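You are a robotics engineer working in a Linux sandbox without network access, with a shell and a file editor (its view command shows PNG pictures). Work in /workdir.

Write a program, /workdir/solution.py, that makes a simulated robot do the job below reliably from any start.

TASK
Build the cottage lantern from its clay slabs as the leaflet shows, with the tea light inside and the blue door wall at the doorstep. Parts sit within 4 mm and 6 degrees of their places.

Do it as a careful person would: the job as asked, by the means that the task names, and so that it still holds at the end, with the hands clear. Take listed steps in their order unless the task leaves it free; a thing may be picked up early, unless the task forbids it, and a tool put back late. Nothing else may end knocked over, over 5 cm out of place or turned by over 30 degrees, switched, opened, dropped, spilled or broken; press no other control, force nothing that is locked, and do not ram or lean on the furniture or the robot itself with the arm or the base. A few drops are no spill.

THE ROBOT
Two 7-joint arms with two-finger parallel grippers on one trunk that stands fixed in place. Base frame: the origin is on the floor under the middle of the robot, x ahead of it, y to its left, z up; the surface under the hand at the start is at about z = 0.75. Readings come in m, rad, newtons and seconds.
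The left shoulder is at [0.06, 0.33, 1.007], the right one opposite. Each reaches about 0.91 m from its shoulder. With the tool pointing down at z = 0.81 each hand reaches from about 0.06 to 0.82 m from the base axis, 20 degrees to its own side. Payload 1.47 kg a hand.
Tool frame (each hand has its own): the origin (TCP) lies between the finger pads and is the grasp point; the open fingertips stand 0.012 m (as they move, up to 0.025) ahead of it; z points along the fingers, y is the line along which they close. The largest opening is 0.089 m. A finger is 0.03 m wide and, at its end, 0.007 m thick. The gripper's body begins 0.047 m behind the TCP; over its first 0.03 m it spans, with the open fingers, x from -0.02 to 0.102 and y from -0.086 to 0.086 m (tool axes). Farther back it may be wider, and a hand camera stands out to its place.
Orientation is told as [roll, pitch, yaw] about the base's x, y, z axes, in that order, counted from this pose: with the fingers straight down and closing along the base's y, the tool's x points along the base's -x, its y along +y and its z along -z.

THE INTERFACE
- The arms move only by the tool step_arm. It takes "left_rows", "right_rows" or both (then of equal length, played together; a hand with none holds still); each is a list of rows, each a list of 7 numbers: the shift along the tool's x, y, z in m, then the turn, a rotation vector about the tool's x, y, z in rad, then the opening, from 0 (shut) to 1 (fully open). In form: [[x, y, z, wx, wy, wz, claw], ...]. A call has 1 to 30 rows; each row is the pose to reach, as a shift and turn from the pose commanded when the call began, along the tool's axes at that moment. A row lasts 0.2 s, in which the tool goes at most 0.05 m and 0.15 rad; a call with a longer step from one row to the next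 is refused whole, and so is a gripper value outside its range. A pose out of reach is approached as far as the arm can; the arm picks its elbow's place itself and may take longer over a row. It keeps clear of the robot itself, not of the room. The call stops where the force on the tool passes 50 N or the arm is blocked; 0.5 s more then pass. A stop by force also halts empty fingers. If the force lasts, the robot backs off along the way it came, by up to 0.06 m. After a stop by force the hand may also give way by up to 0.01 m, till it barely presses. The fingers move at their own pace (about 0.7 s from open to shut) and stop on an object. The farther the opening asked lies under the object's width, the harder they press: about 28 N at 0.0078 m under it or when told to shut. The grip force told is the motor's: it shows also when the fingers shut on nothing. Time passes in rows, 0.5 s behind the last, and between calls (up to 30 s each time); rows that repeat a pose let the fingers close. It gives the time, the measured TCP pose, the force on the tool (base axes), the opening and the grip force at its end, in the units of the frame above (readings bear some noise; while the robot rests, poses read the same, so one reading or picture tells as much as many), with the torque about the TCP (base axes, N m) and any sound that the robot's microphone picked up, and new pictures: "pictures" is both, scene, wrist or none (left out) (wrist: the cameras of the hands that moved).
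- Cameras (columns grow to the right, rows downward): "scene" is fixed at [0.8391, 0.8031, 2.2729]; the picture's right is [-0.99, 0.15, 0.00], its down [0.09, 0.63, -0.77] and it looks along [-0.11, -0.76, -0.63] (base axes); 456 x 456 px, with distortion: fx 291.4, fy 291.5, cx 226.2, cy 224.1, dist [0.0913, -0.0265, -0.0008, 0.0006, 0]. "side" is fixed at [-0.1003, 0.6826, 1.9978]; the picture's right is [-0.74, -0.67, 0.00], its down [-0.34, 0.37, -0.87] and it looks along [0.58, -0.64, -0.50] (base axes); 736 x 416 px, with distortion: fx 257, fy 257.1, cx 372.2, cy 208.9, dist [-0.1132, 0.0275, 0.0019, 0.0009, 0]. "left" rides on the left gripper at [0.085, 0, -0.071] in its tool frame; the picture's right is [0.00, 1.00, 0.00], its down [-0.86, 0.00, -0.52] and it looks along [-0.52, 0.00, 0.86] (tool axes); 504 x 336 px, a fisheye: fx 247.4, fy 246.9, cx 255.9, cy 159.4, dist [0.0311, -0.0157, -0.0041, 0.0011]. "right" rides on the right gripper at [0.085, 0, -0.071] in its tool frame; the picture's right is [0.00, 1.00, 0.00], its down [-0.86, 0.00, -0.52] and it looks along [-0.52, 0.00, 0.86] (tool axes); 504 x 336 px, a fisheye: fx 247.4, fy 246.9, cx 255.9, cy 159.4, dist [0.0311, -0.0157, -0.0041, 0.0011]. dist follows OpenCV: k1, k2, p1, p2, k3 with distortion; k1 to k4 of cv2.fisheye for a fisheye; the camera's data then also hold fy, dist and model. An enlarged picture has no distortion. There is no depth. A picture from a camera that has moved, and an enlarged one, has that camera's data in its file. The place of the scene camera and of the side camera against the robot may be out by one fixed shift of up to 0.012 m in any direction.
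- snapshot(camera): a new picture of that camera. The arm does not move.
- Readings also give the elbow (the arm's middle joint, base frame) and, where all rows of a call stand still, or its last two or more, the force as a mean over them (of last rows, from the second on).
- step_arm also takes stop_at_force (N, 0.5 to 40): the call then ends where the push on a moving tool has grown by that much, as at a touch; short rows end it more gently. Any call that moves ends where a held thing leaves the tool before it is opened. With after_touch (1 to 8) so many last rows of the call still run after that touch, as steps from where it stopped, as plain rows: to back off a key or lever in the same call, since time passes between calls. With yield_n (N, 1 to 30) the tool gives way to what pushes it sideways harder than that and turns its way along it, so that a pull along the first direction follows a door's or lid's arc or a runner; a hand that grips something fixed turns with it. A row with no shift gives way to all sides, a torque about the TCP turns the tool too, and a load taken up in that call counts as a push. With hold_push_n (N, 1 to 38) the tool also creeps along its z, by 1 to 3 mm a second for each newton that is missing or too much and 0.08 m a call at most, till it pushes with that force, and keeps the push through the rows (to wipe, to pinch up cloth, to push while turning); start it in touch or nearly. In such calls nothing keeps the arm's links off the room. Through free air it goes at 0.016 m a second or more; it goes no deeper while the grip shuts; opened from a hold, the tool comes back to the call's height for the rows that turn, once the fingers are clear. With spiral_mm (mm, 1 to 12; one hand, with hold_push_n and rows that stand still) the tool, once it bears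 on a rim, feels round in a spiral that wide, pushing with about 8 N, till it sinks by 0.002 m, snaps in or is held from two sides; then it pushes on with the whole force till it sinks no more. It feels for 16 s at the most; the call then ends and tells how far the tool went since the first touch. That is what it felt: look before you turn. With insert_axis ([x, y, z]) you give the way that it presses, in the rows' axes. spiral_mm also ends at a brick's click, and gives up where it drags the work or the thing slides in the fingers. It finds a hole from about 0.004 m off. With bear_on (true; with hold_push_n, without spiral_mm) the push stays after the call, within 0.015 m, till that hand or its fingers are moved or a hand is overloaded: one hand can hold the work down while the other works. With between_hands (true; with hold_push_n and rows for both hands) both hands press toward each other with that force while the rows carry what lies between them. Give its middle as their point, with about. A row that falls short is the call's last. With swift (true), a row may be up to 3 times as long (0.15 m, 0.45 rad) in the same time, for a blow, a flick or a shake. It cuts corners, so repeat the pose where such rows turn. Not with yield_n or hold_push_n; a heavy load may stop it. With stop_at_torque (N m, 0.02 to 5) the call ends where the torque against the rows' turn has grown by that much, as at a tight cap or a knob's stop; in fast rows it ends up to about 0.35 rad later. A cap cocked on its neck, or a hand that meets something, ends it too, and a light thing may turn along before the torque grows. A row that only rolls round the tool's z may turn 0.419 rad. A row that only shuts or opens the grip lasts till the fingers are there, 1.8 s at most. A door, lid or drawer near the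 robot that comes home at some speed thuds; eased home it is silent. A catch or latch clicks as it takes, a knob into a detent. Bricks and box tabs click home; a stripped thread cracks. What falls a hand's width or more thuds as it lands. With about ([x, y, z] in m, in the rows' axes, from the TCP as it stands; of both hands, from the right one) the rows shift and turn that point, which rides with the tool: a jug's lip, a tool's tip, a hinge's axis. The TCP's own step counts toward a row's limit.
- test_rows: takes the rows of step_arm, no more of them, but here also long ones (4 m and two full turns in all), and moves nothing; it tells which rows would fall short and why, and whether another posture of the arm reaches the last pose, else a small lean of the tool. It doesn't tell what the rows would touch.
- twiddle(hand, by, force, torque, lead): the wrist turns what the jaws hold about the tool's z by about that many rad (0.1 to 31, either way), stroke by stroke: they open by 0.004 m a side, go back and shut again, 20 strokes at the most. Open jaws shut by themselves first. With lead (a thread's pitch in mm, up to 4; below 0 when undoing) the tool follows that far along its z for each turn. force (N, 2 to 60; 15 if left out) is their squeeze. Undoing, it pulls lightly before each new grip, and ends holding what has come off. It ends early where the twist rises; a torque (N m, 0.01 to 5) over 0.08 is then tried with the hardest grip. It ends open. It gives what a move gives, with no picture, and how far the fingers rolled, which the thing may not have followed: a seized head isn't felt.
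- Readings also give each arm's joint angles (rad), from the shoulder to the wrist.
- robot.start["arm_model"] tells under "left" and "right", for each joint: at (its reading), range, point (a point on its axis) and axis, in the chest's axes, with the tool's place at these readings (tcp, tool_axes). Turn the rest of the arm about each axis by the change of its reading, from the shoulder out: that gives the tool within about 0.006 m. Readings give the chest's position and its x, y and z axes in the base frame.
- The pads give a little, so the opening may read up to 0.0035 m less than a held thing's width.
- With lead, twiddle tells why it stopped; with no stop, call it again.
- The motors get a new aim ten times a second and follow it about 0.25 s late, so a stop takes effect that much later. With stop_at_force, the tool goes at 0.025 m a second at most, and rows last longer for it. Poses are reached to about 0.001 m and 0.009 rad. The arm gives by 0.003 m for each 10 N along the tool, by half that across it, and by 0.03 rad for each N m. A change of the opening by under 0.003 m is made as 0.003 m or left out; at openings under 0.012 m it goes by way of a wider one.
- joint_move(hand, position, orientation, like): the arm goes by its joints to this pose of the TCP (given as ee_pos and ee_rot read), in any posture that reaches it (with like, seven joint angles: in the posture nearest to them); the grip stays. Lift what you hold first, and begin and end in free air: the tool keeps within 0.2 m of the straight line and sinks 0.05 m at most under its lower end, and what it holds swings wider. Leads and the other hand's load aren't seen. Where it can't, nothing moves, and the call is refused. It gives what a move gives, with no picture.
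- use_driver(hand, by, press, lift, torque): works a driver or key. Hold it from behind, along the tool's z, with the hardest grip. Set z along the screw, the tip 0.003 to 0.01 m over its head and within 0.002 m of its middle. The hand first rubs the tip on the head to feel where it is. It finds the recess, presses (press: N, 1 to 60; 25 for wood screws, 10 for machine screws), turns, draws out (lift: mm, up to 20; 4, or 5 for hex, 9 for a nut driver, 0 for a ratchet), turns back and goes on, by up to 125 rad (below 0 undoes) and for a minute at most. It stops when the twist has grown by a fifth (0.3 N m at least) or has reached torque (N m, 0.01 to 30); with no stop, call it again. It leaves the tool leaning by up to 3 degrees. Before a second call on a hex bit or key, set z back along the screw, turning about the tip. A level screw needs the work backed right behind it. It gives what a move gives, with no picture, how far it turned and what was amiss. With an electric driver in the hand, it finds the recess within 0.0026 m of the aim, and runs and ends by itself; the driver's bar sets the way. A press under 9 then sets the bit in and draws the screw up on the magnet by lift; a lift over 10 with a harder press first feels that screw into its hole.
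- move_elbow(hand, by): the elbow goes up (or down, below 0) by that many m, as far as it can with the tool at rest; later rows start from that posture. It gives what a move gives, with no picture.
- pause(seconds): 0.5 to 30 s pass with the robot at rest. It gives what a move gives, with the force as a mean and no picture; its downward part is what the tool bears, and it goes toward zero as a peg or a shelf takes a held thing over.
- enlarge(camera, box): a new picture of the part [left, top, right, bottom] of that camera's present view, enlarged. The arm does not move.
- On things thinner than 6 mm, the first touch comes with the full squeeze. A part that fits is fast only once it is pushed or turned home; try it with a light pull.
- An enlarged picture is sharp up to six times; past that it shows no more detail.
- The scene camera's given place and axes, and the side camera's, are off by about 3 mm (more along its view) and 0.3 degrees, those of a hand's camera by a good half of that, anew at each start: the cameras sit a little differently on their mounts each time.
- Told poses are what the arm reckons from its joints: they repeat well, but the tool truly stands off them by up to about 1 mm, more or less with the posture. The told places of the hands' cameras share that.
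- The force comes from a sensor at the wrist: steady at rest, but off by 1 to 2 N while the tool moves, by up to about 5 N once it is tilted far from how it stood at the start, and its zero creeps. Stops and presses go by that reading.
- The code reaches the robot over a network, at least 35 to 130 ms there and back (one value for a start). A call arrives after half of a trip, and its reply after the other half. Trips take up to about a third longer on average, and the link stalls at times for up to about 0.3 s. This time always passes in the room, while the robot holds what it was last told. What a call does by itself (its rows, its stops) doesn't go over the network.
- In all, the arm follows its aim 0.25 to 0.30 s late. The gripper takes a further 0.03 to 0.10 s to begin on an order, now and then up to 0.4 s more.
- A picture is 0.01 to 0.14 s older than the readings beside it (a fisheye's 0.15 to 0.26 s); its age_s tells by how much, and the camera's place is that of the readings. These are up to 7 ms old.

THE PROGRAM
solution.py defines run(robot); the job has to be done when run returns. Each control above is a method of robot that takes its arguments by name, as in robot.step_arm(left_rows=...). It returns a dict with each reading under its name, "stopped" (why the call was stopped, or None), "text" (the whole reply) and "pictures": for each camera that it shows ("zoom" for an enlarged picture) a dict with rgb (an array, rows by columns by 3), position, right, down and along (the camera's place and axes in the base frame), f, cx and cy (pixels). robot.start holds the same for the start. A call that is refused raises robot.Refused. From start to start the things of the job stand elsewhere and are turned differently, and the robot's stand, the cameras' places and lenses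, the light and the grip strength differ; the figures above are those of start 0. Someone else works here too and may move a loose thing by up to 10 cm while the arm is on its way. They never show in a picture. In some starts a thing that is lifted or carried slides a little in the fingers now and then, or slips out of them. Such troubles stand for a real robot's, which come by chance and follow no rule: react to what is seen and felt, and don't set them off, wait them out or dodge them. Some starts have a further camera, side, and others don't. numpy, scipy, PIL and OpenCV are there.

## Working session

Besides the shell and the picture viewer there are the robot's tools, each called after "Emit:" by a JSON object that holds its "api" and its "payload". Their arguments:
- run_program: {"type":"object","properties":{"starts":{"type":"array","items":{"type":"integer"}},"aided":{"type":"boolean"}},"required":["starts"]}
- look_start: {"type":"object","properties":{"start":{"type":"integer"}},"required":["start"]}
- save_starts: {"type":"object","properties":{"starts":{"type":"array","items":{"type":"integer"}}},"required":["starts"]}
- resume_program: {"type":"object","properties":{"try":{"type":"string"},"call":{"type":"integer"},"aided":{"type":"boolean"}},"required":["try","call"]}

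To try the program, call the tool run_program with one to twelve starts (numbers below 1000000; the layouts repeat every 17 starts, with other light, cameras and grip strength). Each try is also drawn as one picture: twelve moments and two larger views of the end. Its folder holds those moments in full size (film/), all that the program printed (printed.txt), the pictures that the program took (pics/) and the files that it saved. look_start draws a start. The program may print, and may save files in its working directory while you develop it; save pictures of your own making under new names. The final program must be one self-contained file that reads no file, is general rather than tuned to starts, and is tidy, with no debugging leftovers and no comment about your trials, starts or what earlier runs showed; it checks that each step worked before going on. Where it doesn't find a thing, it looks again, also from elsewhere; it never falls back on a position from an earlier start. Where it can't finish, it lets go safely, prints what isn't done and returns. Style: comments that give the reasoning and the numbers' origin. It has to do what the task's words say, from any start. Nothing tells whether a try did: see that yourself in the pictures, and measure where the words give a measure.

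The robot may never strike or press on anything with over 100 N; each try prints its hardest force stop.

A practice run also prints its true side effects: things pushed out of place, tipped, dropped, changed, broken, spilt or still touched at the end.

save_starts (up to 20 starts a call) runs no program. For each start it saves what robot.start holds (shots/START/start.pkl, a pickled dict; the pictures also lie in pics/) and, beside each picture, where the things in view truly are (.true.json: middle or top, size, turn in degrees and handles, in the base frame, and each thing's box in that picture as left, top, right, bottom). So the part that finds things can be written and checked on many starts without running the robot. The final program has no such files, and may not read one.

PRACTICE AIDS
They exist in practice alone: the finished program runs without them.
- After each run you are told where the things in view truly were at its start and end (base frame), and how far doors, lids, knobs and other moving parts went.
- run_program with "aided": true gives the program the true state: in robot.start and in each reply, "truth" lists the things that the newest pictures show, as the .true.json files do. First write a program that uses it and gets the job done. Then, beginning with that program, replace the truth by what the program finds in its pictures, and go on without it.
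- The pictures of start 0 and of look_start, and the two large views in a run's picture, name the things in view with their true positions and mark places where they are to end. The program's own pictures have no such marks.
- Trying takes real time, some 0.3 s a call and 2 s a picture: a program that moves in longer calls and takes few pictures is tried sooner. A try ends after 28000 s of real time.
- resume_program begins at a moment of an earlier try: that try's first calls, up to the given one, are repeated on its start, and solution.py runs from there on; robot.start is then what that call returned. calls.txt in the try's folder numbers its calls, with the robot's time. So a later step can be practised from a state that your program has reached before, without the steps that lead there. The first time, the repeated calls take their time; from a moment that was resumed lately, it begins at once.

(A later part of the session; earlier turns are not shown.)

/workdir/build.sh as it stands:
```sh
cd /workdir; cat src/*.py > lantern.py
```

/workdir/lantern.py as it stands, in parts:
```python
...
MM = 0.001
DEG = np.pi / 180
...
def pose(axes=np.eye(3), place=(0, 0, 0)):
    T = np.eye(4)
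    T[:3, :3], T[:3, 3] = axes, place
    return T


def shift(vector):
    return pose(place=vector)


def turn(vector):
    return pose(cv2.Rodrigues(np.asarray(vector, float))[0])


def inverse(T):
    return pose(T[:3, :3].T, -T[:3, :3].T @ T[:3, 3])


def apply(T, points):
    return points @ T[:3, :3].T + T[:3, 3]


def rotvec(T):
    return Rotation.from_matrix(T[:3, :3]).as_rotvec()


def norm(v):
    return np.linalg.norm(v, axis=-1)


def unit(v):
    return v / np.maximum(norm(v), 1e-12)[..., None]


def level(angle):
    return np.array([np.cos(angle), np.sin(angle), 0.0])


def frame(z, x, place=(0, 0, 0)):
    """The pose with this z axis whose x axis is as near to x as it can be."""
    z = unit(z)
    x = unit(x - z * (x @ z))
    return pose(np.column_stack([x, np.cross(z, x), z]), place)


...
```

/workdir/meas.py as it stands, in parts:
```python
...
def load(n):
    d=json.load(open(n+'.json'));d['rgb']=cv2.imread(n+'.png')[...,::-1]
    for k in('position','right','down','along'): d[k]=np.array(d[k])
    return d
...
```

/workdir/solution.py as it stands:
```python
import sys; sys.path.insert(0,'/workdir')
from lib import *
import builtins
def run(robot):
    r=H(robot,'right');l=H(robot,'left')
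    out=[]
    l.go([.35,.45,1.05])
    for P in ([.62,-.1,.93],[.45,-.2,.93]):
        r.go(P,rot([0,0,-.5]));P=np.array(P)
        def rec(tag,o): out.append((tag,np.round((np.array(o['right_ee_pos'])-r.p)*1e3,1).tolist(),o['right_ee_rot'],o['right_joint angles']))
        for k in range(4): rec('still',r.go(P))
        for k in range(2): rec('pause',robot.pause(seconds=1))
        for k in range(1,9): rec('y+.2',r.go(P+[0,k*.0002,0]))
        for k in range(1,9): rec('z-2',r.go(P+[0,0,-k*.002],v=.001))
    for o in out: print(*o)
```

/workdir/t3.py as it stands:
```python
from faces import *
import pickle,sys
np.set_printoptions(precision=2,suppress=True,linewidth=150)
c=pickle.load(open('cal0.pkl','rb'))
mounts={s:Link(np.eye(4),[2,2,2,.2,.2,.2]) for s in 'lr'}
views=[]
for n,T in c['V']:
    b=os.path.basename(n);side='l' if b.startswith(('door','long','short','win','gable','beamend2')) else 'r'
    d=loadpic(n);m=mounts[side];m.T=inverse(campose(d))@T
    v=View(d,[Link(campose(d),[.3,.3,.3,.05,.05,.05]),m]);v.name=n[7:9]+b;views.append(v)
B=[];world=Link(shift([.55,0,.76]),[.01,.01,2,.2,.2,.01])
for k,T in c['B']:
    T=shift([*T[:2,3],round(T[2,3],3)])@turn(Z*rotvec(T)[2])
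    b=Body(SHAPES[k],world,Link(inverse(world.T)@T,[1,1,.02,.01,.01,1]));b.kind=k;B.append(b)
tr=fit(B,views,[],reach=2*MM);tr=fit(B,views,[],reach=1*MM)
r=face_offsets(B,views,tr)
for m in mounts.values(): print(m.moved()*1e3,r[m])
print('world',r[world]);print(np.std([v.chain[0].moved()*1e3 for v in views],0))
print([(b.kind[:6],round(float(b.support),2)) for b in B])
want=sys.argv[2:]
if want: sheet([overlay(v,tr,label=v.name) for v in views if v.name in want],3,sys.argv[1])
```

View /workdir/v/b.png

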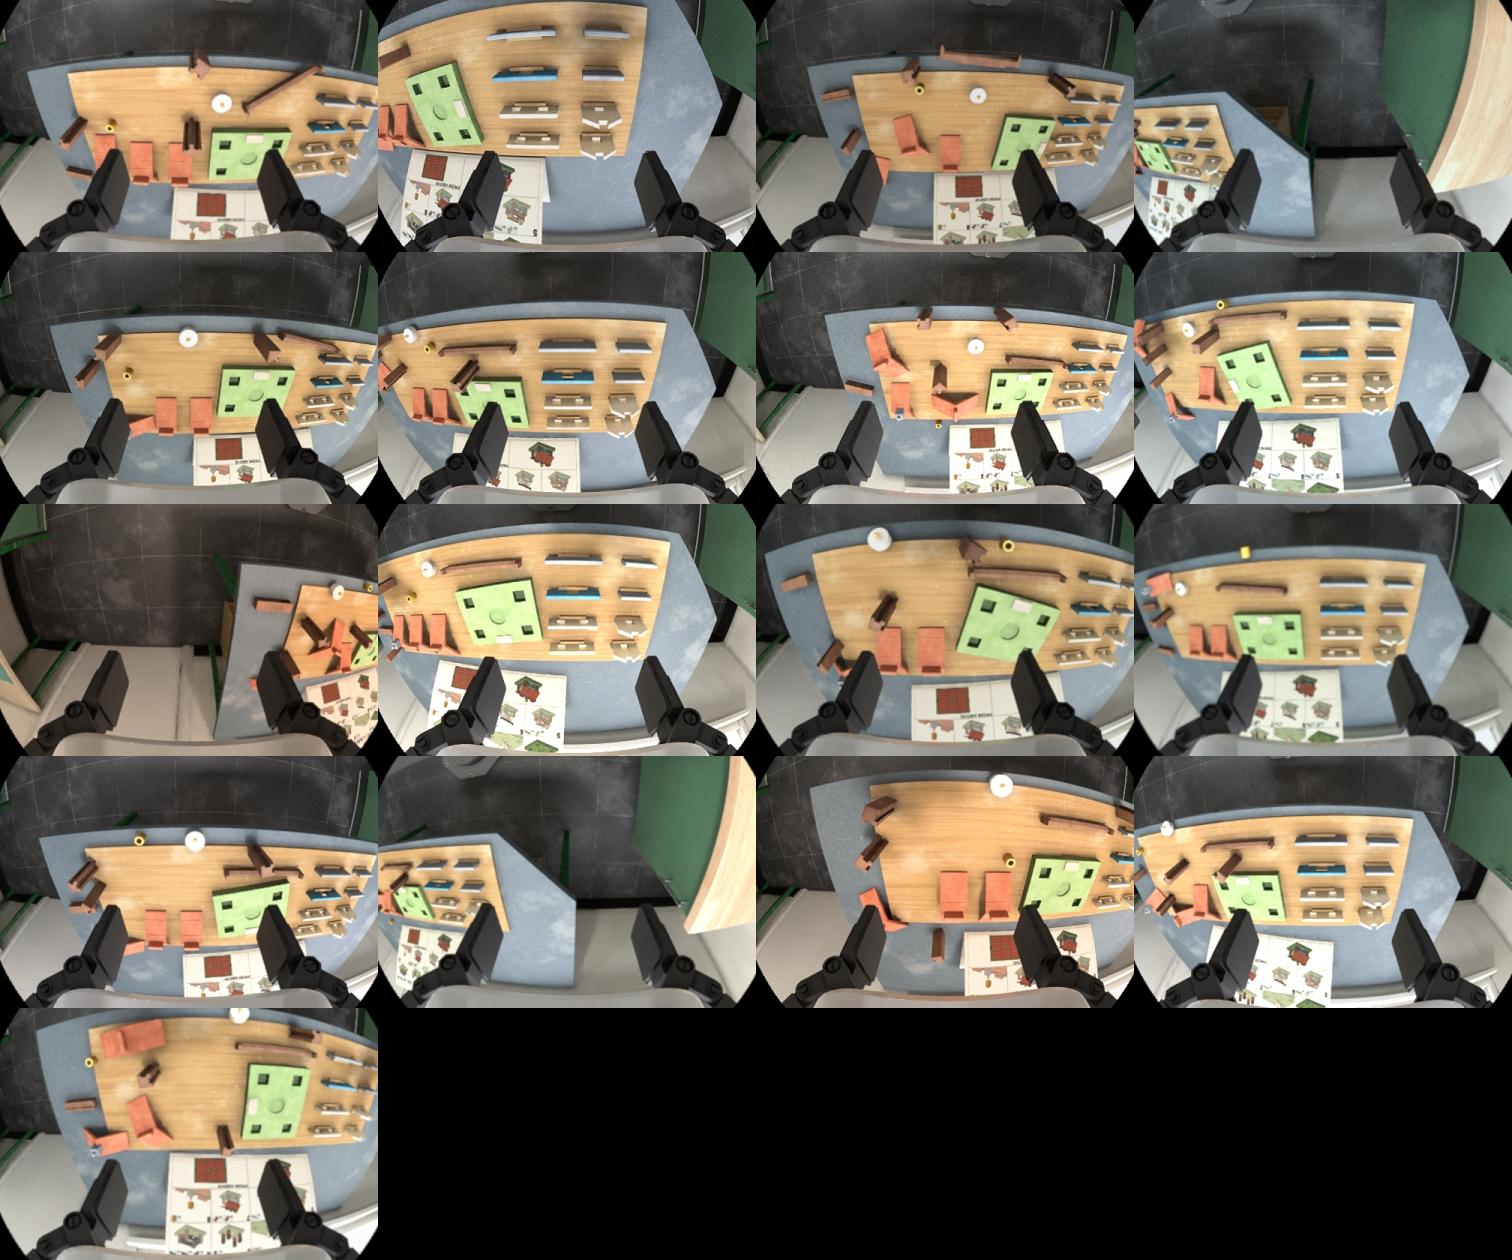

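```bash
cd /workdir && python - <<'E'
import cv2,numpy as np
fs=[f'runs/004_start0/{n}.png' for n in('gtip_0_0','gtip_0_0.25','gtip_0_1','gtip_1_1','gall_0_0.25','gall_1_0')]
ims=[(255*(cv2.imread(f)/255)**.5).astype('u1') for f in fs]
ims=[np.pad(i,((0,504-i.shape[0]),(0,504-i.shape[1]),(0,0))) for i in ims]
cv2.imwrite('v/a.png',np.vstack([np.hstack(ims[:3]),np.hstack(ims[3:])]))
E
cat runs/004_start0/solution.py; python - <<'E'
import json
for f in ('runs/003_start0/slab0','runs/003_start0/door0','runs/004_start0/pics/016_zoom'):
    print({k:v for k,v in json.load(open('/workdir/'+f+'.json')).items() if k!='truth'})
E
```

```text
import sys; sys.path.insert(0,'/workdir')
from lib import *
def run(robot):
    r=H(robot,'right');l=H(robot,'left')
    # reach along several rays
    for h in (r,l):
        for tgt in ([.9,-.33,.81],[.75,.2,.81],[.9,-.33,.9]):
            t=np.array(tgt)*([1,1,1] if h is r else [1,-1,1]);d=h.R.T@(t-h.p)
            o=robot.test_rows(**{h.side+'_rows':[[*map(float,d*(.3+.7*k/29)),0,0,0,1] for k in range(30)]})
            print({k:v for k,v in o.items() if k not in('truth','pictures')})
    l.go([.4,.25,1.15])
    r.go([.42,-.2,1.1])
    Rh=frame([0,1,0],[0,0,1])
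    r.go([.45,-.1,1.0],Rh)
    for j,(roll,gs) in enumerate([(0,(1,.5,.25,0)),(np.pi/2,(0,1)),(np.pi,(1,.25,0))]):
        r.go(r.p,Rh@rodr([0,0,1],roll))
        for g in gs:
            r.go(r.p,g=g);o=r.go(r.p)
            print(o['right_ee_rot'],o['right_joint angles'])
            l.aim(r.p-Rh[:,2]*.06,.30,np.pi/2,0,off=.45)
            for nm,P,sz in(('all',r.p-Rh[:,2]*.1,.3),('tip',r.p-Rh[:,2]*.01,.11)):
                z=l.zoom(P,sz);save(z['pictures']['zoom'],f'g{nm}_{j}_{g}',dict(p=o['right_ee_pos'],rot=o['right_ee_rot'],w=o['right_width']))
{'position': [0.543, -0.076, 1.038], 'right': [0.0011, 1.0, -0.002], 'down': [0.8568, 0.0001, 0.5156], 'along': [0.5156, -0.0022, -0.8568], 'f': 456.5, 'cx': 252.8, 'cy': 388.2, 'age_s': 0.222}
{'position': [0.4605, 0.1191, 1.0375], 'right': [0.0008, 1.0, 0.0006], 'down': [0.8566, -0.001, 0.516], 'along': [0.516, 0.0001, -0.8566], 'f': 946.5, 'cx': 253.5, 'cy': 513.2, 'age_s': 0.19}
{'position': [0.423, -0.1314, 1.2862], 'right': [-0.9723, 0.2336, 0.0019], 'down': [0.2008, 0.8315, 0.518], 'along': [0.1195, 0.504, -0.8554], 'f': 370.1, 'cx': 352.2, 'cy': 466.9, 'age_s': 0.176}
```

View /workdir/v/a.png

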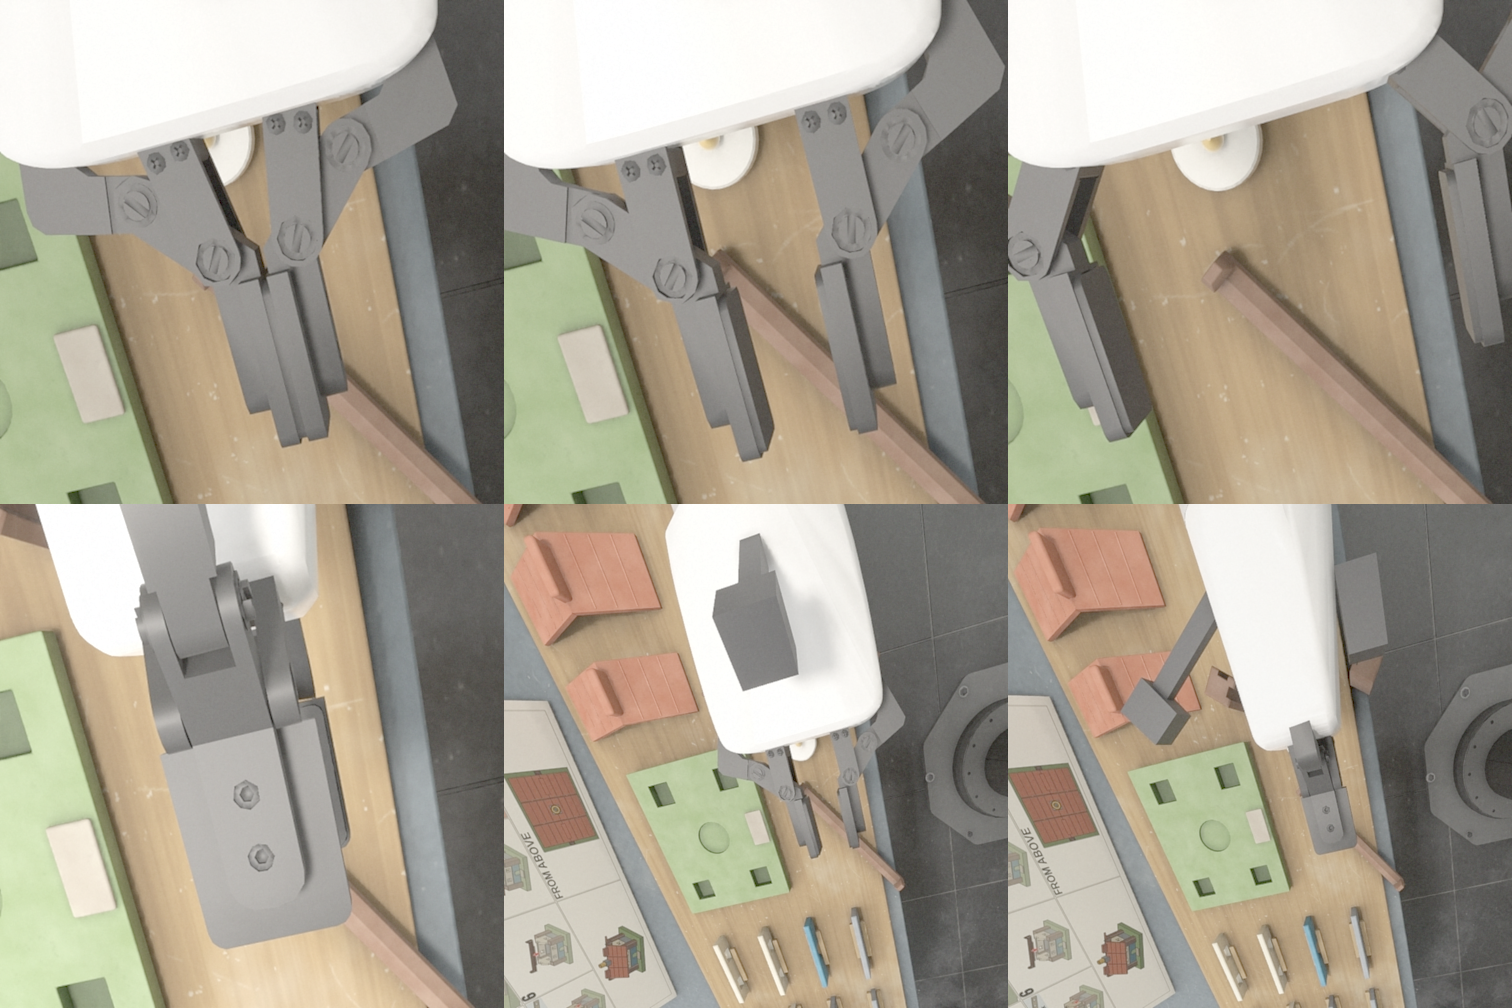

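```bash
cd /workdir && cat > src/60_arm.py <<'E'


# ------------------------------------------------------------------ one arm

DOWN = pose(np.diag([-1.0, 1, -1]))   # the tool's axes at roll = pitch = yaw = 0
FULL_WIDTH = 0.0888                   # the opening that claw = 1 gives
STRETCH = 0.640                       # shoulder to wrist; the arm's model gives 0.649 at most


class Trouble(Exception):
    """A move or a check failed; the caller looks again and tries anew."""


def camera_pose(picture):
    axes = np.column_stack([picture[name] for name in ("right", "down", "along")])
    return pose(Rotation.from_matrix(axes).as_matrix(), picture["position"])


def between(a, b, stride, swing=0.12):
    """Poses from a (left out) to b, no more than stride (m) and swing (rad) apart."""
    way, spin = b[:3, 3] - a[:3, 3], rotvec(inverse(a) @ b)
    count = int(max(norm(way) / stride, norm(spin) / swing)) + 1
    return [shift(way * k / count) @ a @ turn(spin * k / count) for k in range(1, count + 1)]


class Kinematics:
    """The arm's joints as robot.start tells them. All methods take many postures at once."""

    def __init__(self, start, side):
        model = start["arm_model"][side]
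        chest = pose(np.transpose(start["chest axes"]), start["chest position"])
        self.zero, self.range = np.array(model["at"]), np.array(model["range"])
        self.pivots = apply(chest, np.array(model["point"]))
        self.axes = unit(np.array(model["axis"]) @ chest[:3, :3].T)
        self.tool = chest @ pose(np.transpose(model["tool_axes"]), model["tcp"])
        self.shoulder = self.pivots[0]
        self.twists = np.zeros((7, 4, 4))
        self.twists[:, :3, :3] = np.cross(np.eye(3), self.axes[:, None])
        self.twists[:, :3, 3] = np.cross(self.pivots, self.axes)

    def forward(self, q):
        """The tool's poses, and each joint's pivot and axis."""
        T, pivots, axes = np.tile(np.eye(4), (len(q), 1, 1)), [], []
        for twist, pivot, axis, angle in zip(self.twists, self.pivots, self.axes, (q - self.zero).T):
            pivots.append(T[:, :3, :3] @ pivot + T[:, :3, 3])
            axes.append(T[:, :3, :3] @ axis)
            angle = angle[:, None, None]
            T = T @ (np.eye(4) + np.sin(angle) * twist + (1 - np.cos(angle)) * (twist @ twist))
        return T @ self.tool, np.stack(pivots, 1), np.stack(axes, 1)

    def wrist(self, poses):
        """Roughly where the wrist is: 0.247 m up the tool, then 0.076 m toward the shoulder."""
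        z = poses[..., :3, 2]
        back = poses[..., :3, 3] - 0.247 * z
        aside = self.shoulder + 0.2 * Z - back
        return back + 0.076 * unit(aside - z * (aside * z).sum(-1, keepdims=True))

    def solve(self, poses):
        """Postures with the elbow up for these poses, and whether each is safely in range."""
        poses = np.asarray(poses)
        out = self.wrist(poses) - self.shoulder
        q = np.tile([0, 0.3, 0, 1.6, 0, 1.2, 0], (len(poses), 1))
        q[:, 0] = np.arctan2(out[:, 1], out[:, 0]) * self.axes[0, 2]
        free = np.array([1, 1, 0, 1, 1, 1, 1])   # the third joint would swing the elbow aside
        for attempt in range(24):
            T, pivots, axes = self.forward(q)
            spin = Rotation.from_matrix(poses[:, :3, :3] @ T[:, :3, :3].transpose(0, 2, 1)).as_rotvec()
            error = np.c_[poses[:, :3, 3] - T[:, :3, 3], 0.3 * spin]
            if attempt < 2:
                q[:, 6] += (spin * axes[:, 6]).sum(1)
                continue
            J = np.concatenate([np.cross(axes, T[:, None, :3, 3] - pivots), 0.3 * axes], 2) * free[:, None]
            step = np.linalg.solve(J @ J.transpose(0, 2, 1) + 2e-4 * np.eye(7), J @ error[..., None])[..., 0]
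            q += step / np.maximum(1, np.abs(step).max(1, keepdims=True) / 0.35)
            q[:, :6] = np.clip(q[:, :6], self.range[:6, 0] + 0.15, self.range[:6, 1] - 0.15)
        q[:, 6] = (q[:, 6] + np.pi) % (2 * np.pi) - np.pi
        # The robot puts its elbow elsewhere, which shifts the last joint: keep it off its ends.
        return q, ((norm(error) < MM) & (np.abs(q[:, 6]) < self.range[6, 1] - 0.2)
                   & (norm(pivots[:, 5] - self.shoulder) < STRETCH))


class Arm:
    def __init__(self, robot, side):
        self.robot, self.side = robot, side
        self.joints = Kinematics(robot.start, side)
        self.outward = np.sign(self.joints.shoulder[1])
        self.opening = FULL_WIDTH   # the opening asked for
        self.held = None            # the thing in the hand
        self.grip = None            # its pose in the tool's axes
        self._read(robot.start)
        self.lens = robot.start["pictures"][side]
        self.told_mount = inverse(self.T) @ camera_pose(self.lens)
        self.mount = self.told_mount

    def _read(self, reply):
        axes = Rotation.from_euler("xyz", reply[self.side + "_ee_rot"]).as_matrix()
        self.T = pose(axes, reply[self.side + "_ee_pos"]) @ DOWN
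        self.q = np.array(reply[self.side + "_joint angles"])
        self.width = reply[self.side + "_width"]
        self.force = np.array(reply[self.side + "_force"])

    def _rows(self, poses):
        steps = [inverse(self.T) @ T for T in poses]
        claw = min(1.0, self.opening / FULL_WIDTH)
        return {self.side + "_rows": [[*map(float, (*T[:3, 3], *rotvec(T), claw))] for T in steps]}

    def follow(self, poses, **options):
        """Go through the poses, a row each, and rest a row so that pictures are sharp.

        Returns why the robot stopped, or None. Calls are cut at 22 rows, where the turn
        since the call's start is still under half a circle.
        """
        poses = [*poses, poses[-1]]
        for first in range(0, len(poses), 22):
            part = poses[first:first + 22]
            reply = self.robot.step_arm(**self._rows(part), **options)
            self._read(reply)
            if reply["stopped"]:
                return reply["stopped"]
            miss = inverse(part[-1]) @ self.T
            if norm(miss[:3, 3]) > 8 * MM or norm(rotvec(miss)) > 3 * DEG:
                return "out of reach"
        return None

    def go(self, T, stride=0.03, **options):
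        return self.follow(between(self.T, T, stride), **options)

    def would_reach(self, poses):
        """Ask the robot, without moving, whether it can follow these poses."""
        picks = np.unique(np.linspace(0, len(poses) - 1, 30).round().astype(int))
        reply = self.robot.test_rows(**self._rows([poses[k] for k in picks]))
        return not any("fall short" in key for key in reply)

    def swing(self, T, q):
        """Go to a pose by the joints, for a change of posture."""
        angles = Rotation.from_matrix((T @ DOWN)[:3, :3]).as_euler("xyz")
        try:
            reply = self.robot.joint_move(hand=self.side, position=T[:3, 3].tolist(),
                                          orientation=angles.tolist(), like=q.tolist())
        except self.robot.Refused as refusal:
            return str(refusal)
        self._read(reply)
        return reply["stopped"]

    def open(self, width):
        self.opening = width
        self.follow([self.T])

    def picture(self, points):
        """An enlarged picture of as much of these points as the hand's camera sees."""
        lens, local = self.lens, apply(inverse(self.T @ self.mount), points)
        angle = np.arctan2(norm(local[:, :2]), local[:, 2])
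        radius = lens["f"] * angle * np.polyval([*lens["dist"][::-1], 1], np.minimum(angle, 1.2) ** 2)
        pixels = [lens["cx"], lens["cy"]] + radius[:, None] * unit(local[:, :2])
        size = np.array(lens["rgb"].shape[1::-1])
        low, high = np.clip(pixels.min(0), 0, size), np.clip(pixels.max(0), 0, size)
        half = np.maximum((high - low) / 2, size[0] / 12)   # sharp up to six times
        middle = np.clip((low + high) / 2, half, size - half)
        box = [int(round(v)) for v in (*(middle - half), *(middle + half))]
        return self.robot.enlarge(camera=self.side, box=box)["pictures"]["zoom"]
E
sh build.sh; cat > t5.py <<'E'
from dev import *
import pickle,time
np.set_printoptions(precision=2,suppress=True,linewidth=150)
s=pickle.load(open('shots/0/start.pkl','rb'))
rng=np.random.default_rng(0)
for side in('left','right'):
    k=Kinematics(s,side)
    P=np.array([shift([rng.uniform(.35,.75),rng.uniform(-.5,.3),rng.uniform(.78,1.)])@turn(level(rng.uniform(0,7))*rng.uniform(0,1.1))@turn(Z*rng.uniform(0,7))@DOWN for i in range(1000)])
    t=time.time();q,ok=k.solve(P);print(time.time()-t)
    d=norm(k.wrist(P)-k.shoulder);T,pv,ax=k.forward(q);e=norm(T[:,:3,3]-P[:,:3,3])
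    print(ok.mean(),(d<.64).mean(),((d<.63)&(e>.001)).mean(),((d>.645)&ok).mean(),np.percentile(norm(k.wrist(P)-pv[:,5])[ok],[50,90,99])*1e3)
    print(q[ok].min(0),q[ok].max(0))
    bad=(d<.63)&(e>.001);print(np.c_[q[bad],d[bad],e[bad]*1e3][:8])
E
python t5.py; grep -h "fall short" runs/004_start0/printed.txt | head -3 | cut -c1-700
```

```text
0.15898680686950684
0.433 0.492 0.002 0.0 [10.58 34.67 87.28]
[-0.32 -0.87  0.    0.73 -2.51 -1.48 -2.83] [1.3  1.15 0.   2.96 2.56 2.2  2.85]
[[  0.3   -0.77   0.     3.01  -1.     0.37  -0.82   0.15  64.12]
 [  0.58  -1.87   0.     3.01  -0.15   0.67  -1.02   0.21 303.44]]
0.1465137004852295
0.64 0.726 0.005 0.0 [10.13 36.55 87.48]
[-0.74 -0.77  0.    0.74 -2.67 -1.13 -2.85] [1.34 1.18 0.   2.98 2.71 2.32 2.84]
[[  0.47  -0.93   0.     3.01  -1.06   0.66  -0.04   0.18  13.5 ]
 [  0.44  -1.04   0.     3.01   0.76   0.15   2.33   0.16  86.29]
 [  0.09  -1.87   0.     3.01   0.05   0.59  -1.12   0.23 248.54]
 [  0.06  -0.75   0.     3.01  -0.78   0.48  -3.06   0.17   3.49]
 [  0.1   -0.24   0.     3.01   2.28   0.56  -2.06   0.15   5.71]]
{'stopped': None, 'text': 'right hand would fall short: row 20, 21, 22, 23, 24, 25, 26, 27, 28, 29, 30 (row 20: joint 1 at its end (1 is at the shoulder); short by 0.007 m and 0.0 rad; no clear posture reaches the last pose from here)', 'right hand would fall short': 'row 20, 21, 22, 23, 24, 25, 26, 27, 28, 29, 30 (row 20: joint 1 at its end (1 is at the shoulder); short by 0.007 m and 0.0 rad; no clear posture reaches the last pose from here)'}
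{'stopped': None, 'text': 'right hand would fall short: row 18, 19, 20, 21, 22, 23, 24, 25, 26, 27, 28, 29, 30 (row 18: the arm is stretched; short by 0.007 m and 0.0 rad; no clear posture reaches the last pose from here)', 'right hand would fall short': 'row 18, 19, 20, 21, 22, 23, 24, 25, 26, 27, 28, 29, 30 (row 18: the arm is stretched; short by 0.007 m and 0.0 rad; no clear posture reaches the last pose from here)'}
{'stopped': None, 'text': 'right hand would fall short: row 19, 20, 21, 22, 23, 24, 25, 26, 27, 28, 29, 30 (row 19: joint 1 at its end (1 is at the shoulder); short by 0.011 m and 0.0 rad; no clear posture reaches the last pose from here)', 'right hand would fall short': 'row 19, 20, 21, 22, 23, 24, 25, 26, 27, 28, 29, 30 (row 19: joint 1 at its end (1 is at the shoulder); short by 0.011 m and 0.0 rad; no clear posture reaches the last pose from here)'}
```

```bash
cd /workdir && python - <<'E'
s=open('src/60_arm.py').read()
s=s.replace('''    def picture(self, points):''','''    def facing(self, eye, target, right):
        """The tool's pose that puts the camera at eye, with target in the picture's upper
        half (15 degrees over its axis), where the fingers hide nothing."""
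        return frame(target - eye, right, eye) @ turn(-15 * DEG * X) @ inverse(self.mount)

    def picture(self, points):''')
open('src/60_arm.py','w').write(s)
E
sh build.sh; cat > solution.py <<'E'
import sys,pickle; sys.path.insert(0,'/workdir')
from lantern import *
np.set_printoptions(precision=2,suppress=True,linewidth=150)
def run(robot):
    out=[]
    arms={s:Arm(robot,s) for s in('left','right')}
    def home(a):
        T=shift([.36,.48*a.outward,1.08])@turn(Z*(np.pi))@DOWN
        q,ok=a.joints.solve([T]);print('home',a.swing(T,q[0]),a.q,q[0])
    for a in arms.values(): home(a)
    for side,cols in (('right',((.52,-.5),(.62,-.25))),('left',((.52,0.),(.62,.25)))):
        a=arms[side]
        for k,(x,y) in enumerate(cols):
            for tx in (.72,.43):
                tgt=np.array([tx,y,.76]);T=a.facing(np.array([x,y,1.17]),tgt,-Y)
                q,ok=a.joints.solve([T]);r=a.go(T,.045)
                print(side,r,ok,a.q,q[0])
                p=a.picture(tgt+np.array(box(.19,.3,0)));out.append(('survey',side,a.T,a.width,p))
                if k==1:
                    p=a.picture(apply(a.T,np.array(box(.018,.06,(-.02,.016)))));out.append(('fingers',side,a.T,a.width,p))
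        T=shift([.36,.48*a.outward,1.08])@turn(Z*(np.pi))@DOWN;print(a.go(T,.045),a.q)
    pickle.dump(dict(pics=out,mounts={s:a.told_mount for s,a in arms.items()}),open('survey.pkl','wb'))
E
```

```text
(no output)
```

Emit:
{"api": "run_program", "payload": {"starts": [0]}}

```text
start 0: the program ran to its end; ended at 32 s after 24 calls; force stops 0; side effects: none; picture: runs/008_start0/film.png
truly, at the start (base frame, m): green floor slab middle [0.62, -0.076, 0.773], turned -90.0 degrees; battery tea light middle [0.481, -0.153, 0.778], turned 165.0 degrees; brown corner post middle [0.532, -0.466, 0.806], turned -31.0 degrees; brown corner post middle [0.397, -0.199, 0.796], turned 54.0 degrees; brown corner post middle [0.535, -0.21, 0.806], turned -40.0 degrees; brown corner post middle [0.718, -0.551, 0.762], turned -7.0 degrees; door wall middle [0.537, 0.119, 0.779], turned -90.0 degrees; long grey wall middle [0.467, 0.12, 0.779], turned -90.0 degrees; short grey wall middle [0.467, 0.25, 0.779], turned -90.0 degrees; short grey wall middle [0.537, 0.249, 0.779], turned -90.0 degrees; window wall middle [0.607, 0.119, 0.779], turned -90.0 degrees; window wall middle [0.677, 0.118, 0.779], turned -90.0 degrees; gable wall middle [0.607, 0.249, 0.795], turned -90.0 degrees; gable wall middle [0.677, 0.248, 0.795], turned -90.0 degrees; ridge beam middle [0.445, -0.033, 0.778], turned -56.0 degrees; crested roof piece middle [0.655, -0.236, 0.795], turned -90.0 degrees
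truly, at the end (base frame, m): green floor slab middle [0.62, -0.076, 0.773], turned -90.0 degrees; battery tea light middle [0.481, -0.153, 0.778], turned 165.0 degrees; brown corner post middle [0.532, -0.466, 0.806], turned -31.0 degrees; brown corner post middle [0.397, -0.199, 0.796], turned 54.0 degrees; brown corner post middle [0.535, -0.21, 0.806], turned -40.0 degrees; brown corner post middle [0.718, -0.551, 0.762], turned -7.0 degrees; door wall middle [0.537, 0.119, 0.779], turned -90.0 degrees; long grey wall middle [0.467, 0.12, 0.779], turned -90.0 degrees; short grey wall middle [0.467, 0.25, 0.779], turned -90.0 degrees; short grey wall middle [0.537, 0.249, 0.779], turned -90.0 degrees; window wall middle [0.607, 0.119, 0.779], turned -90.0 degrees; window wall middle [0.677, 0.118, 0.779], turned -90.0 degrees; gable wall middle [0.607, 0.249, 0.795], turned -90.0 degrees; gable wall middle [0.677, 0.248, 0.795], turned -90.0 degrees; ridge beam middle [0.445, -0.033, 0.778], turned -56.0 degrees; crested roof piece middle [0.655, -0.236, 0.795], turned -90.0 degrees
home None [-0.47 -0.49  0.    2.18  0.    1.45 -0.47] [-0.46 -0.48  0.    2.17  0.    1.45 -0.46]
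home None [-0.47 -0.48  0.01  2.18  0.    1.45 -0.47] [-0.46 -0.48  0.    2.17 -0.    1.45 -0.46]
right None [ True] [-0.23 -0.44 -0.18  2.47  0.48  0.46 -0.79] [-0.43 -0.42  0.    2.46  0.62  0.5  -0.88]
right None [ True] [-0.4  -0.26 -0.02  1.96  0.02  1.38 -0.43] [-0.44 -0.26  0.    1.96  0.03  1.38 -0.44]
right None [ True] [-0.22 -0.21  0.37  2.16 -0.01  0.67  0.17] [ 0.18 -0.19  0.    2.16 -0.14  0.67  0.26]
right None [ True] [-0.19  0.15  0.38  1.43 -0.02  1.72  0.2 ] [0.16 0.14 0.   1.43 0.02 1.72 0.16]
None [-0.48 -0.48  0.01  2.18  0.01  1.45 -0.47]
left None [ True] [-0.71 -0.55  1.31  2.15  0.13  0.55  0.64] [ 0.77 -0.09  0.    2.1  -0.78  0.73  1.27]
left None [ True] [-1.13 -0.24  1.71  1.63  0.2   1.43  0.56] [ 0.73  0.05  0.    1.63 -0.04  1.41  0.74]
left None [ True] [-0.7  -0.29  0.81  2.16  0.22  0.67  0.01] [ 0.18 -0.19  0.    2.16 -0.14  0.67  0.27]
left None [ True] [-0.69  0.22  0.99  1.43 -0.14  1.73  0.29] [0.16 0.14 0.   1.43 0.02 1.72 0.16]
None [-0.97 -0.53  0.38  2.17  0.18  1.48 -0.66]
```

```bash
cd /workdir && cp solution.py survey_sol.py && ls runs/008_start0/film; cat runs/008_start0/calls.txt | head -8; cat > solution.py <<'E'
import sys,pickle; sys.path.insert(0,'/workdir')
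from lantern import *
np.set_printoptions(precision=2,suppress=True,linewidth=150)
def run(robot):
    arms={s:Arm(robot,s) for s in('left','right')}
    l,r=arms['left'],arms['right']
    def jm(a,T):
        q,ok=a.joints.solve([T]);s=a.swing(T,q[0]);print(a.side,ok,s,a.q,(a.T[:3,3]-T[:3,3])*1e3)
    for name,zl,xl,zr,xr in (('V along x',[0,-1,-1],[0,1,-1],[0,1,-1],[0,-1,-1]),('V2',[0,-1,-1],[1,0,0],[0,1,-1],[-1,0,0]),('opposed',[0,-1,0],[0,0,1],[0,1,0],[0,0,1]),('L',[0,0,-1],[0,1,0],[0,1,0],[1,0,0])):
        print(name)
        c=np.array([.47,0,1.0])
        Tl=frame(np.array(zl,float),np.array(xl,float),c);Tr=frame(np.array(zr,float),np.array(xr,float),c)
        l.opening=r.opening=.02
        jm(l,Tl@shift([0,0,-.2]));jm(r,Tr@shift([0,0,-.2]))
        print(l.go(Tl@shift([0,0,-.03])),l.T[:3,3])
        rows=r._rows(between(r.T,Tr@shift([0,0,-.035]),.01))
        print(robot.test_rows(**rows)['text'])
        print(r.go(Tr@shift([0,0,-.035]),.02),(inverse(Tr)@r.T)[:3,3]*1e3,r.force)
        r.go(Tr@shift([0,0,-.2]));l.go(Tl@shift([0,0,-.2]))
E
```

```text
00_0s.png
01_0s.png
02_7s.png
03_7s.png
04_14s.png
05_14s.png
06_22s.png
07_22s.png
08_29s.png
09_29s.png
10_32s.png
11_32s.png
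1 3.3 s joint_move
2 6.5 s joint_move
3 8.8 s step_arm
4 8.9 s enlarge
5 11.2 s step_arm
6 11.3 s enlarge
7 13.7 s step_arm
8 13.8 s enlarge
```

Emit:
{"api": "run_program", "payload": {"starts": [0]}}

```text
start 0: the program ran to its end; ended at 71 s after 28 calls; force stops 0; side effects: none; picture: runs/009_start0/film.png
truly, at the start (base frame, m): green floor slab middle [0.62, -0.076, 0.773], turned -90.0 degrees; battery tea light middle [0.481, -0.153, 0.778], turned 165.0 degrees; brown corner post middle [0.532, -0.466, 0.806], turned -31.0 degrees; brown corner post middle [0.397, -0.199, 0.796], turned 54.0 degrees; brown corner post middle [0.535, -0.21, 0.806], turned -40.0 degrees; brown corner post middle [0.718, -0.551, 0.762], turned -7.0 degrees; door wall middle [0.537, 0.119, 0.779], turned -90.0 degrees; long grey wall middle [0.467, 0.12, 0.779], turned -90.0 degrees; short grey wall middle [0.467, 0.25, 0.779], turned -90.0 degrees; short grey wall middle [0.537, 0.249, 0.779], turned -90.0 degrees; window wall middle [0.607, 0.119, 0.779], turned -90.0 degrees; window wall middle [0.677, 0.118, 0.779], turned -90.0 degrees; gable wall middle [0.607, 0.249, 0.795], turned -90.0 degrees; gable wall middle [0.677, 0.248, 0.795], turned -90.0 degrees; ridge beam middle [0.445, -0.033, 0.778], turned -56.0 degrees; crested roof piece middle [0.655, -0.236, 0.795], turned -90.0 degrees
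truly, at the end (base frame, m): green floor slab middle [0.62, -0.076, 0.773], turned -90.0 degrees; battery tea light middle [0.481, -0.153, 0.778], turned 165.0 degrees; brown corner post middle [0.532, -0.466, 0.806], turned -31.0 degrees; brown corner post middle [0.397, -0.199, 0.796], turned 54.0 degrees; brown corner post middle [0.535, -0.21, 0.806], turned -40.0 degrees; brown corner post middle [0.718, -0.551, 0.762], turned -7.0 degrees; door wall middle [0.537, 0.119, 0.779], turned -90.0 degrees; long grey wall middle [0.467, 0.12, 0.779], turned -90.0 degrees; short grey wall middle [0.467, 0.25, 0.779], turned -90.0 degrees; short grey wall middle [0.537, 0.249, 0.779], turned -90.0 degrees; window wall middle [0.607, 0.119, 0.779], turned -90.0 degrees; window wall middle [0.677, 0.118, 0.779], turned -90.0 degrees; gable wall middle [0.607, 0.249, 0.795], turned -90.0 degrees; gable wall middle [0.677, 0.248, 0.795], turned -90.0 degrees; ridge beam middle [0.445, -0.033, 0.778], turned -56.0 degrees; crested roof piece middle [0.655, -0.236, 0.795], turned -90.0 degrees
V along x
left [ True] None [ 0.07 -0.23 -0.01  1.98  0.8   1.41  1.48] [ 0.1  -0.12  0.38]
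right [ True] None [ 0.1  -0.23 -0.04  1.98  0.79  1.4   1.49] [0.2  0.02 0.08]
None [0.47 0.02 1.02]
every row is in reach
None [ -0.42  -0.4  -36.63] [-0.3 -3.4  2.6]
V2
left [ True] None [ 0.1  -0.23 -0.04  1.98  0.79  1.4  -0.08] [ 0.2  -0.42 -0.02]
right [False] None [-0.01 -0.23  0.06  1.97  0.81  1.42  3.05] [ 0.2  -0.28  0.28]
None [0.47 0.02 1.02]
every row is in reach
None [ -0.8    0.49 -36.56] [-0.3 -2.9  2.6]
opposed
solution.py:14: UserWarning: Gimbal lock detected. Setting third angle to zero since it is not possible to uniquely determine all angles.
  jm(l,Tl@shift([0,0,-.2]));jm(r,Tr@shift([0,0,-.2]))
left [ True] None [-0.29  0.2  -0.02  2.27  1.32  1.76 -2.5 ] [-0.5  0.  -0.1]
right [ True] None [-0.3   0.21 -0.01  2.27  1.32  1.76 -2.5 ] [-0.1 -0.3  0.1]
None [0.47 0.03 1.  ]
every row is in reach
None [ -0.1  -0.4 -34. ] [-0.2 -0.7  0. ]
L
left [ True] None [ 0.67  0.35  0.01  0.89 -0.    1.9   2.25] [0.2 0.2 0.2]
right [ True] None [-0.27  0.21 -0.04  2.27  1.33  1.77 -0.93] [ 0.2 -0.3 -0.1]
None [0.47 0.   1.03]
every row is in reach
None [  1.1   0.7 -37.3] [-0.4 -5.1  0.2]
```

```bash
cd /workdir && python - <<'E'
s=open('survey_sol.py').read()
s=s.replace("print('home',a.swing(T,q[0]),a.q,q[0])","a.swing(T,q[0])").replace("r=a.go(T,.045)\n                print(side,r,ok,a.q,q[0])","r=a.swing(T,q[0]);a.follow([a.T])\n                if r: print(r)").replace("        T=shift([.36,.48*a.outward,1.08])@turn(Z*(np.pi))@DOWN;print(a.go(T,.045),a.q)","        home(a)")
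open('solution.py','w').write(s);open('survey_sol.py','w').write(s)
E
```

```text
(no output)
```

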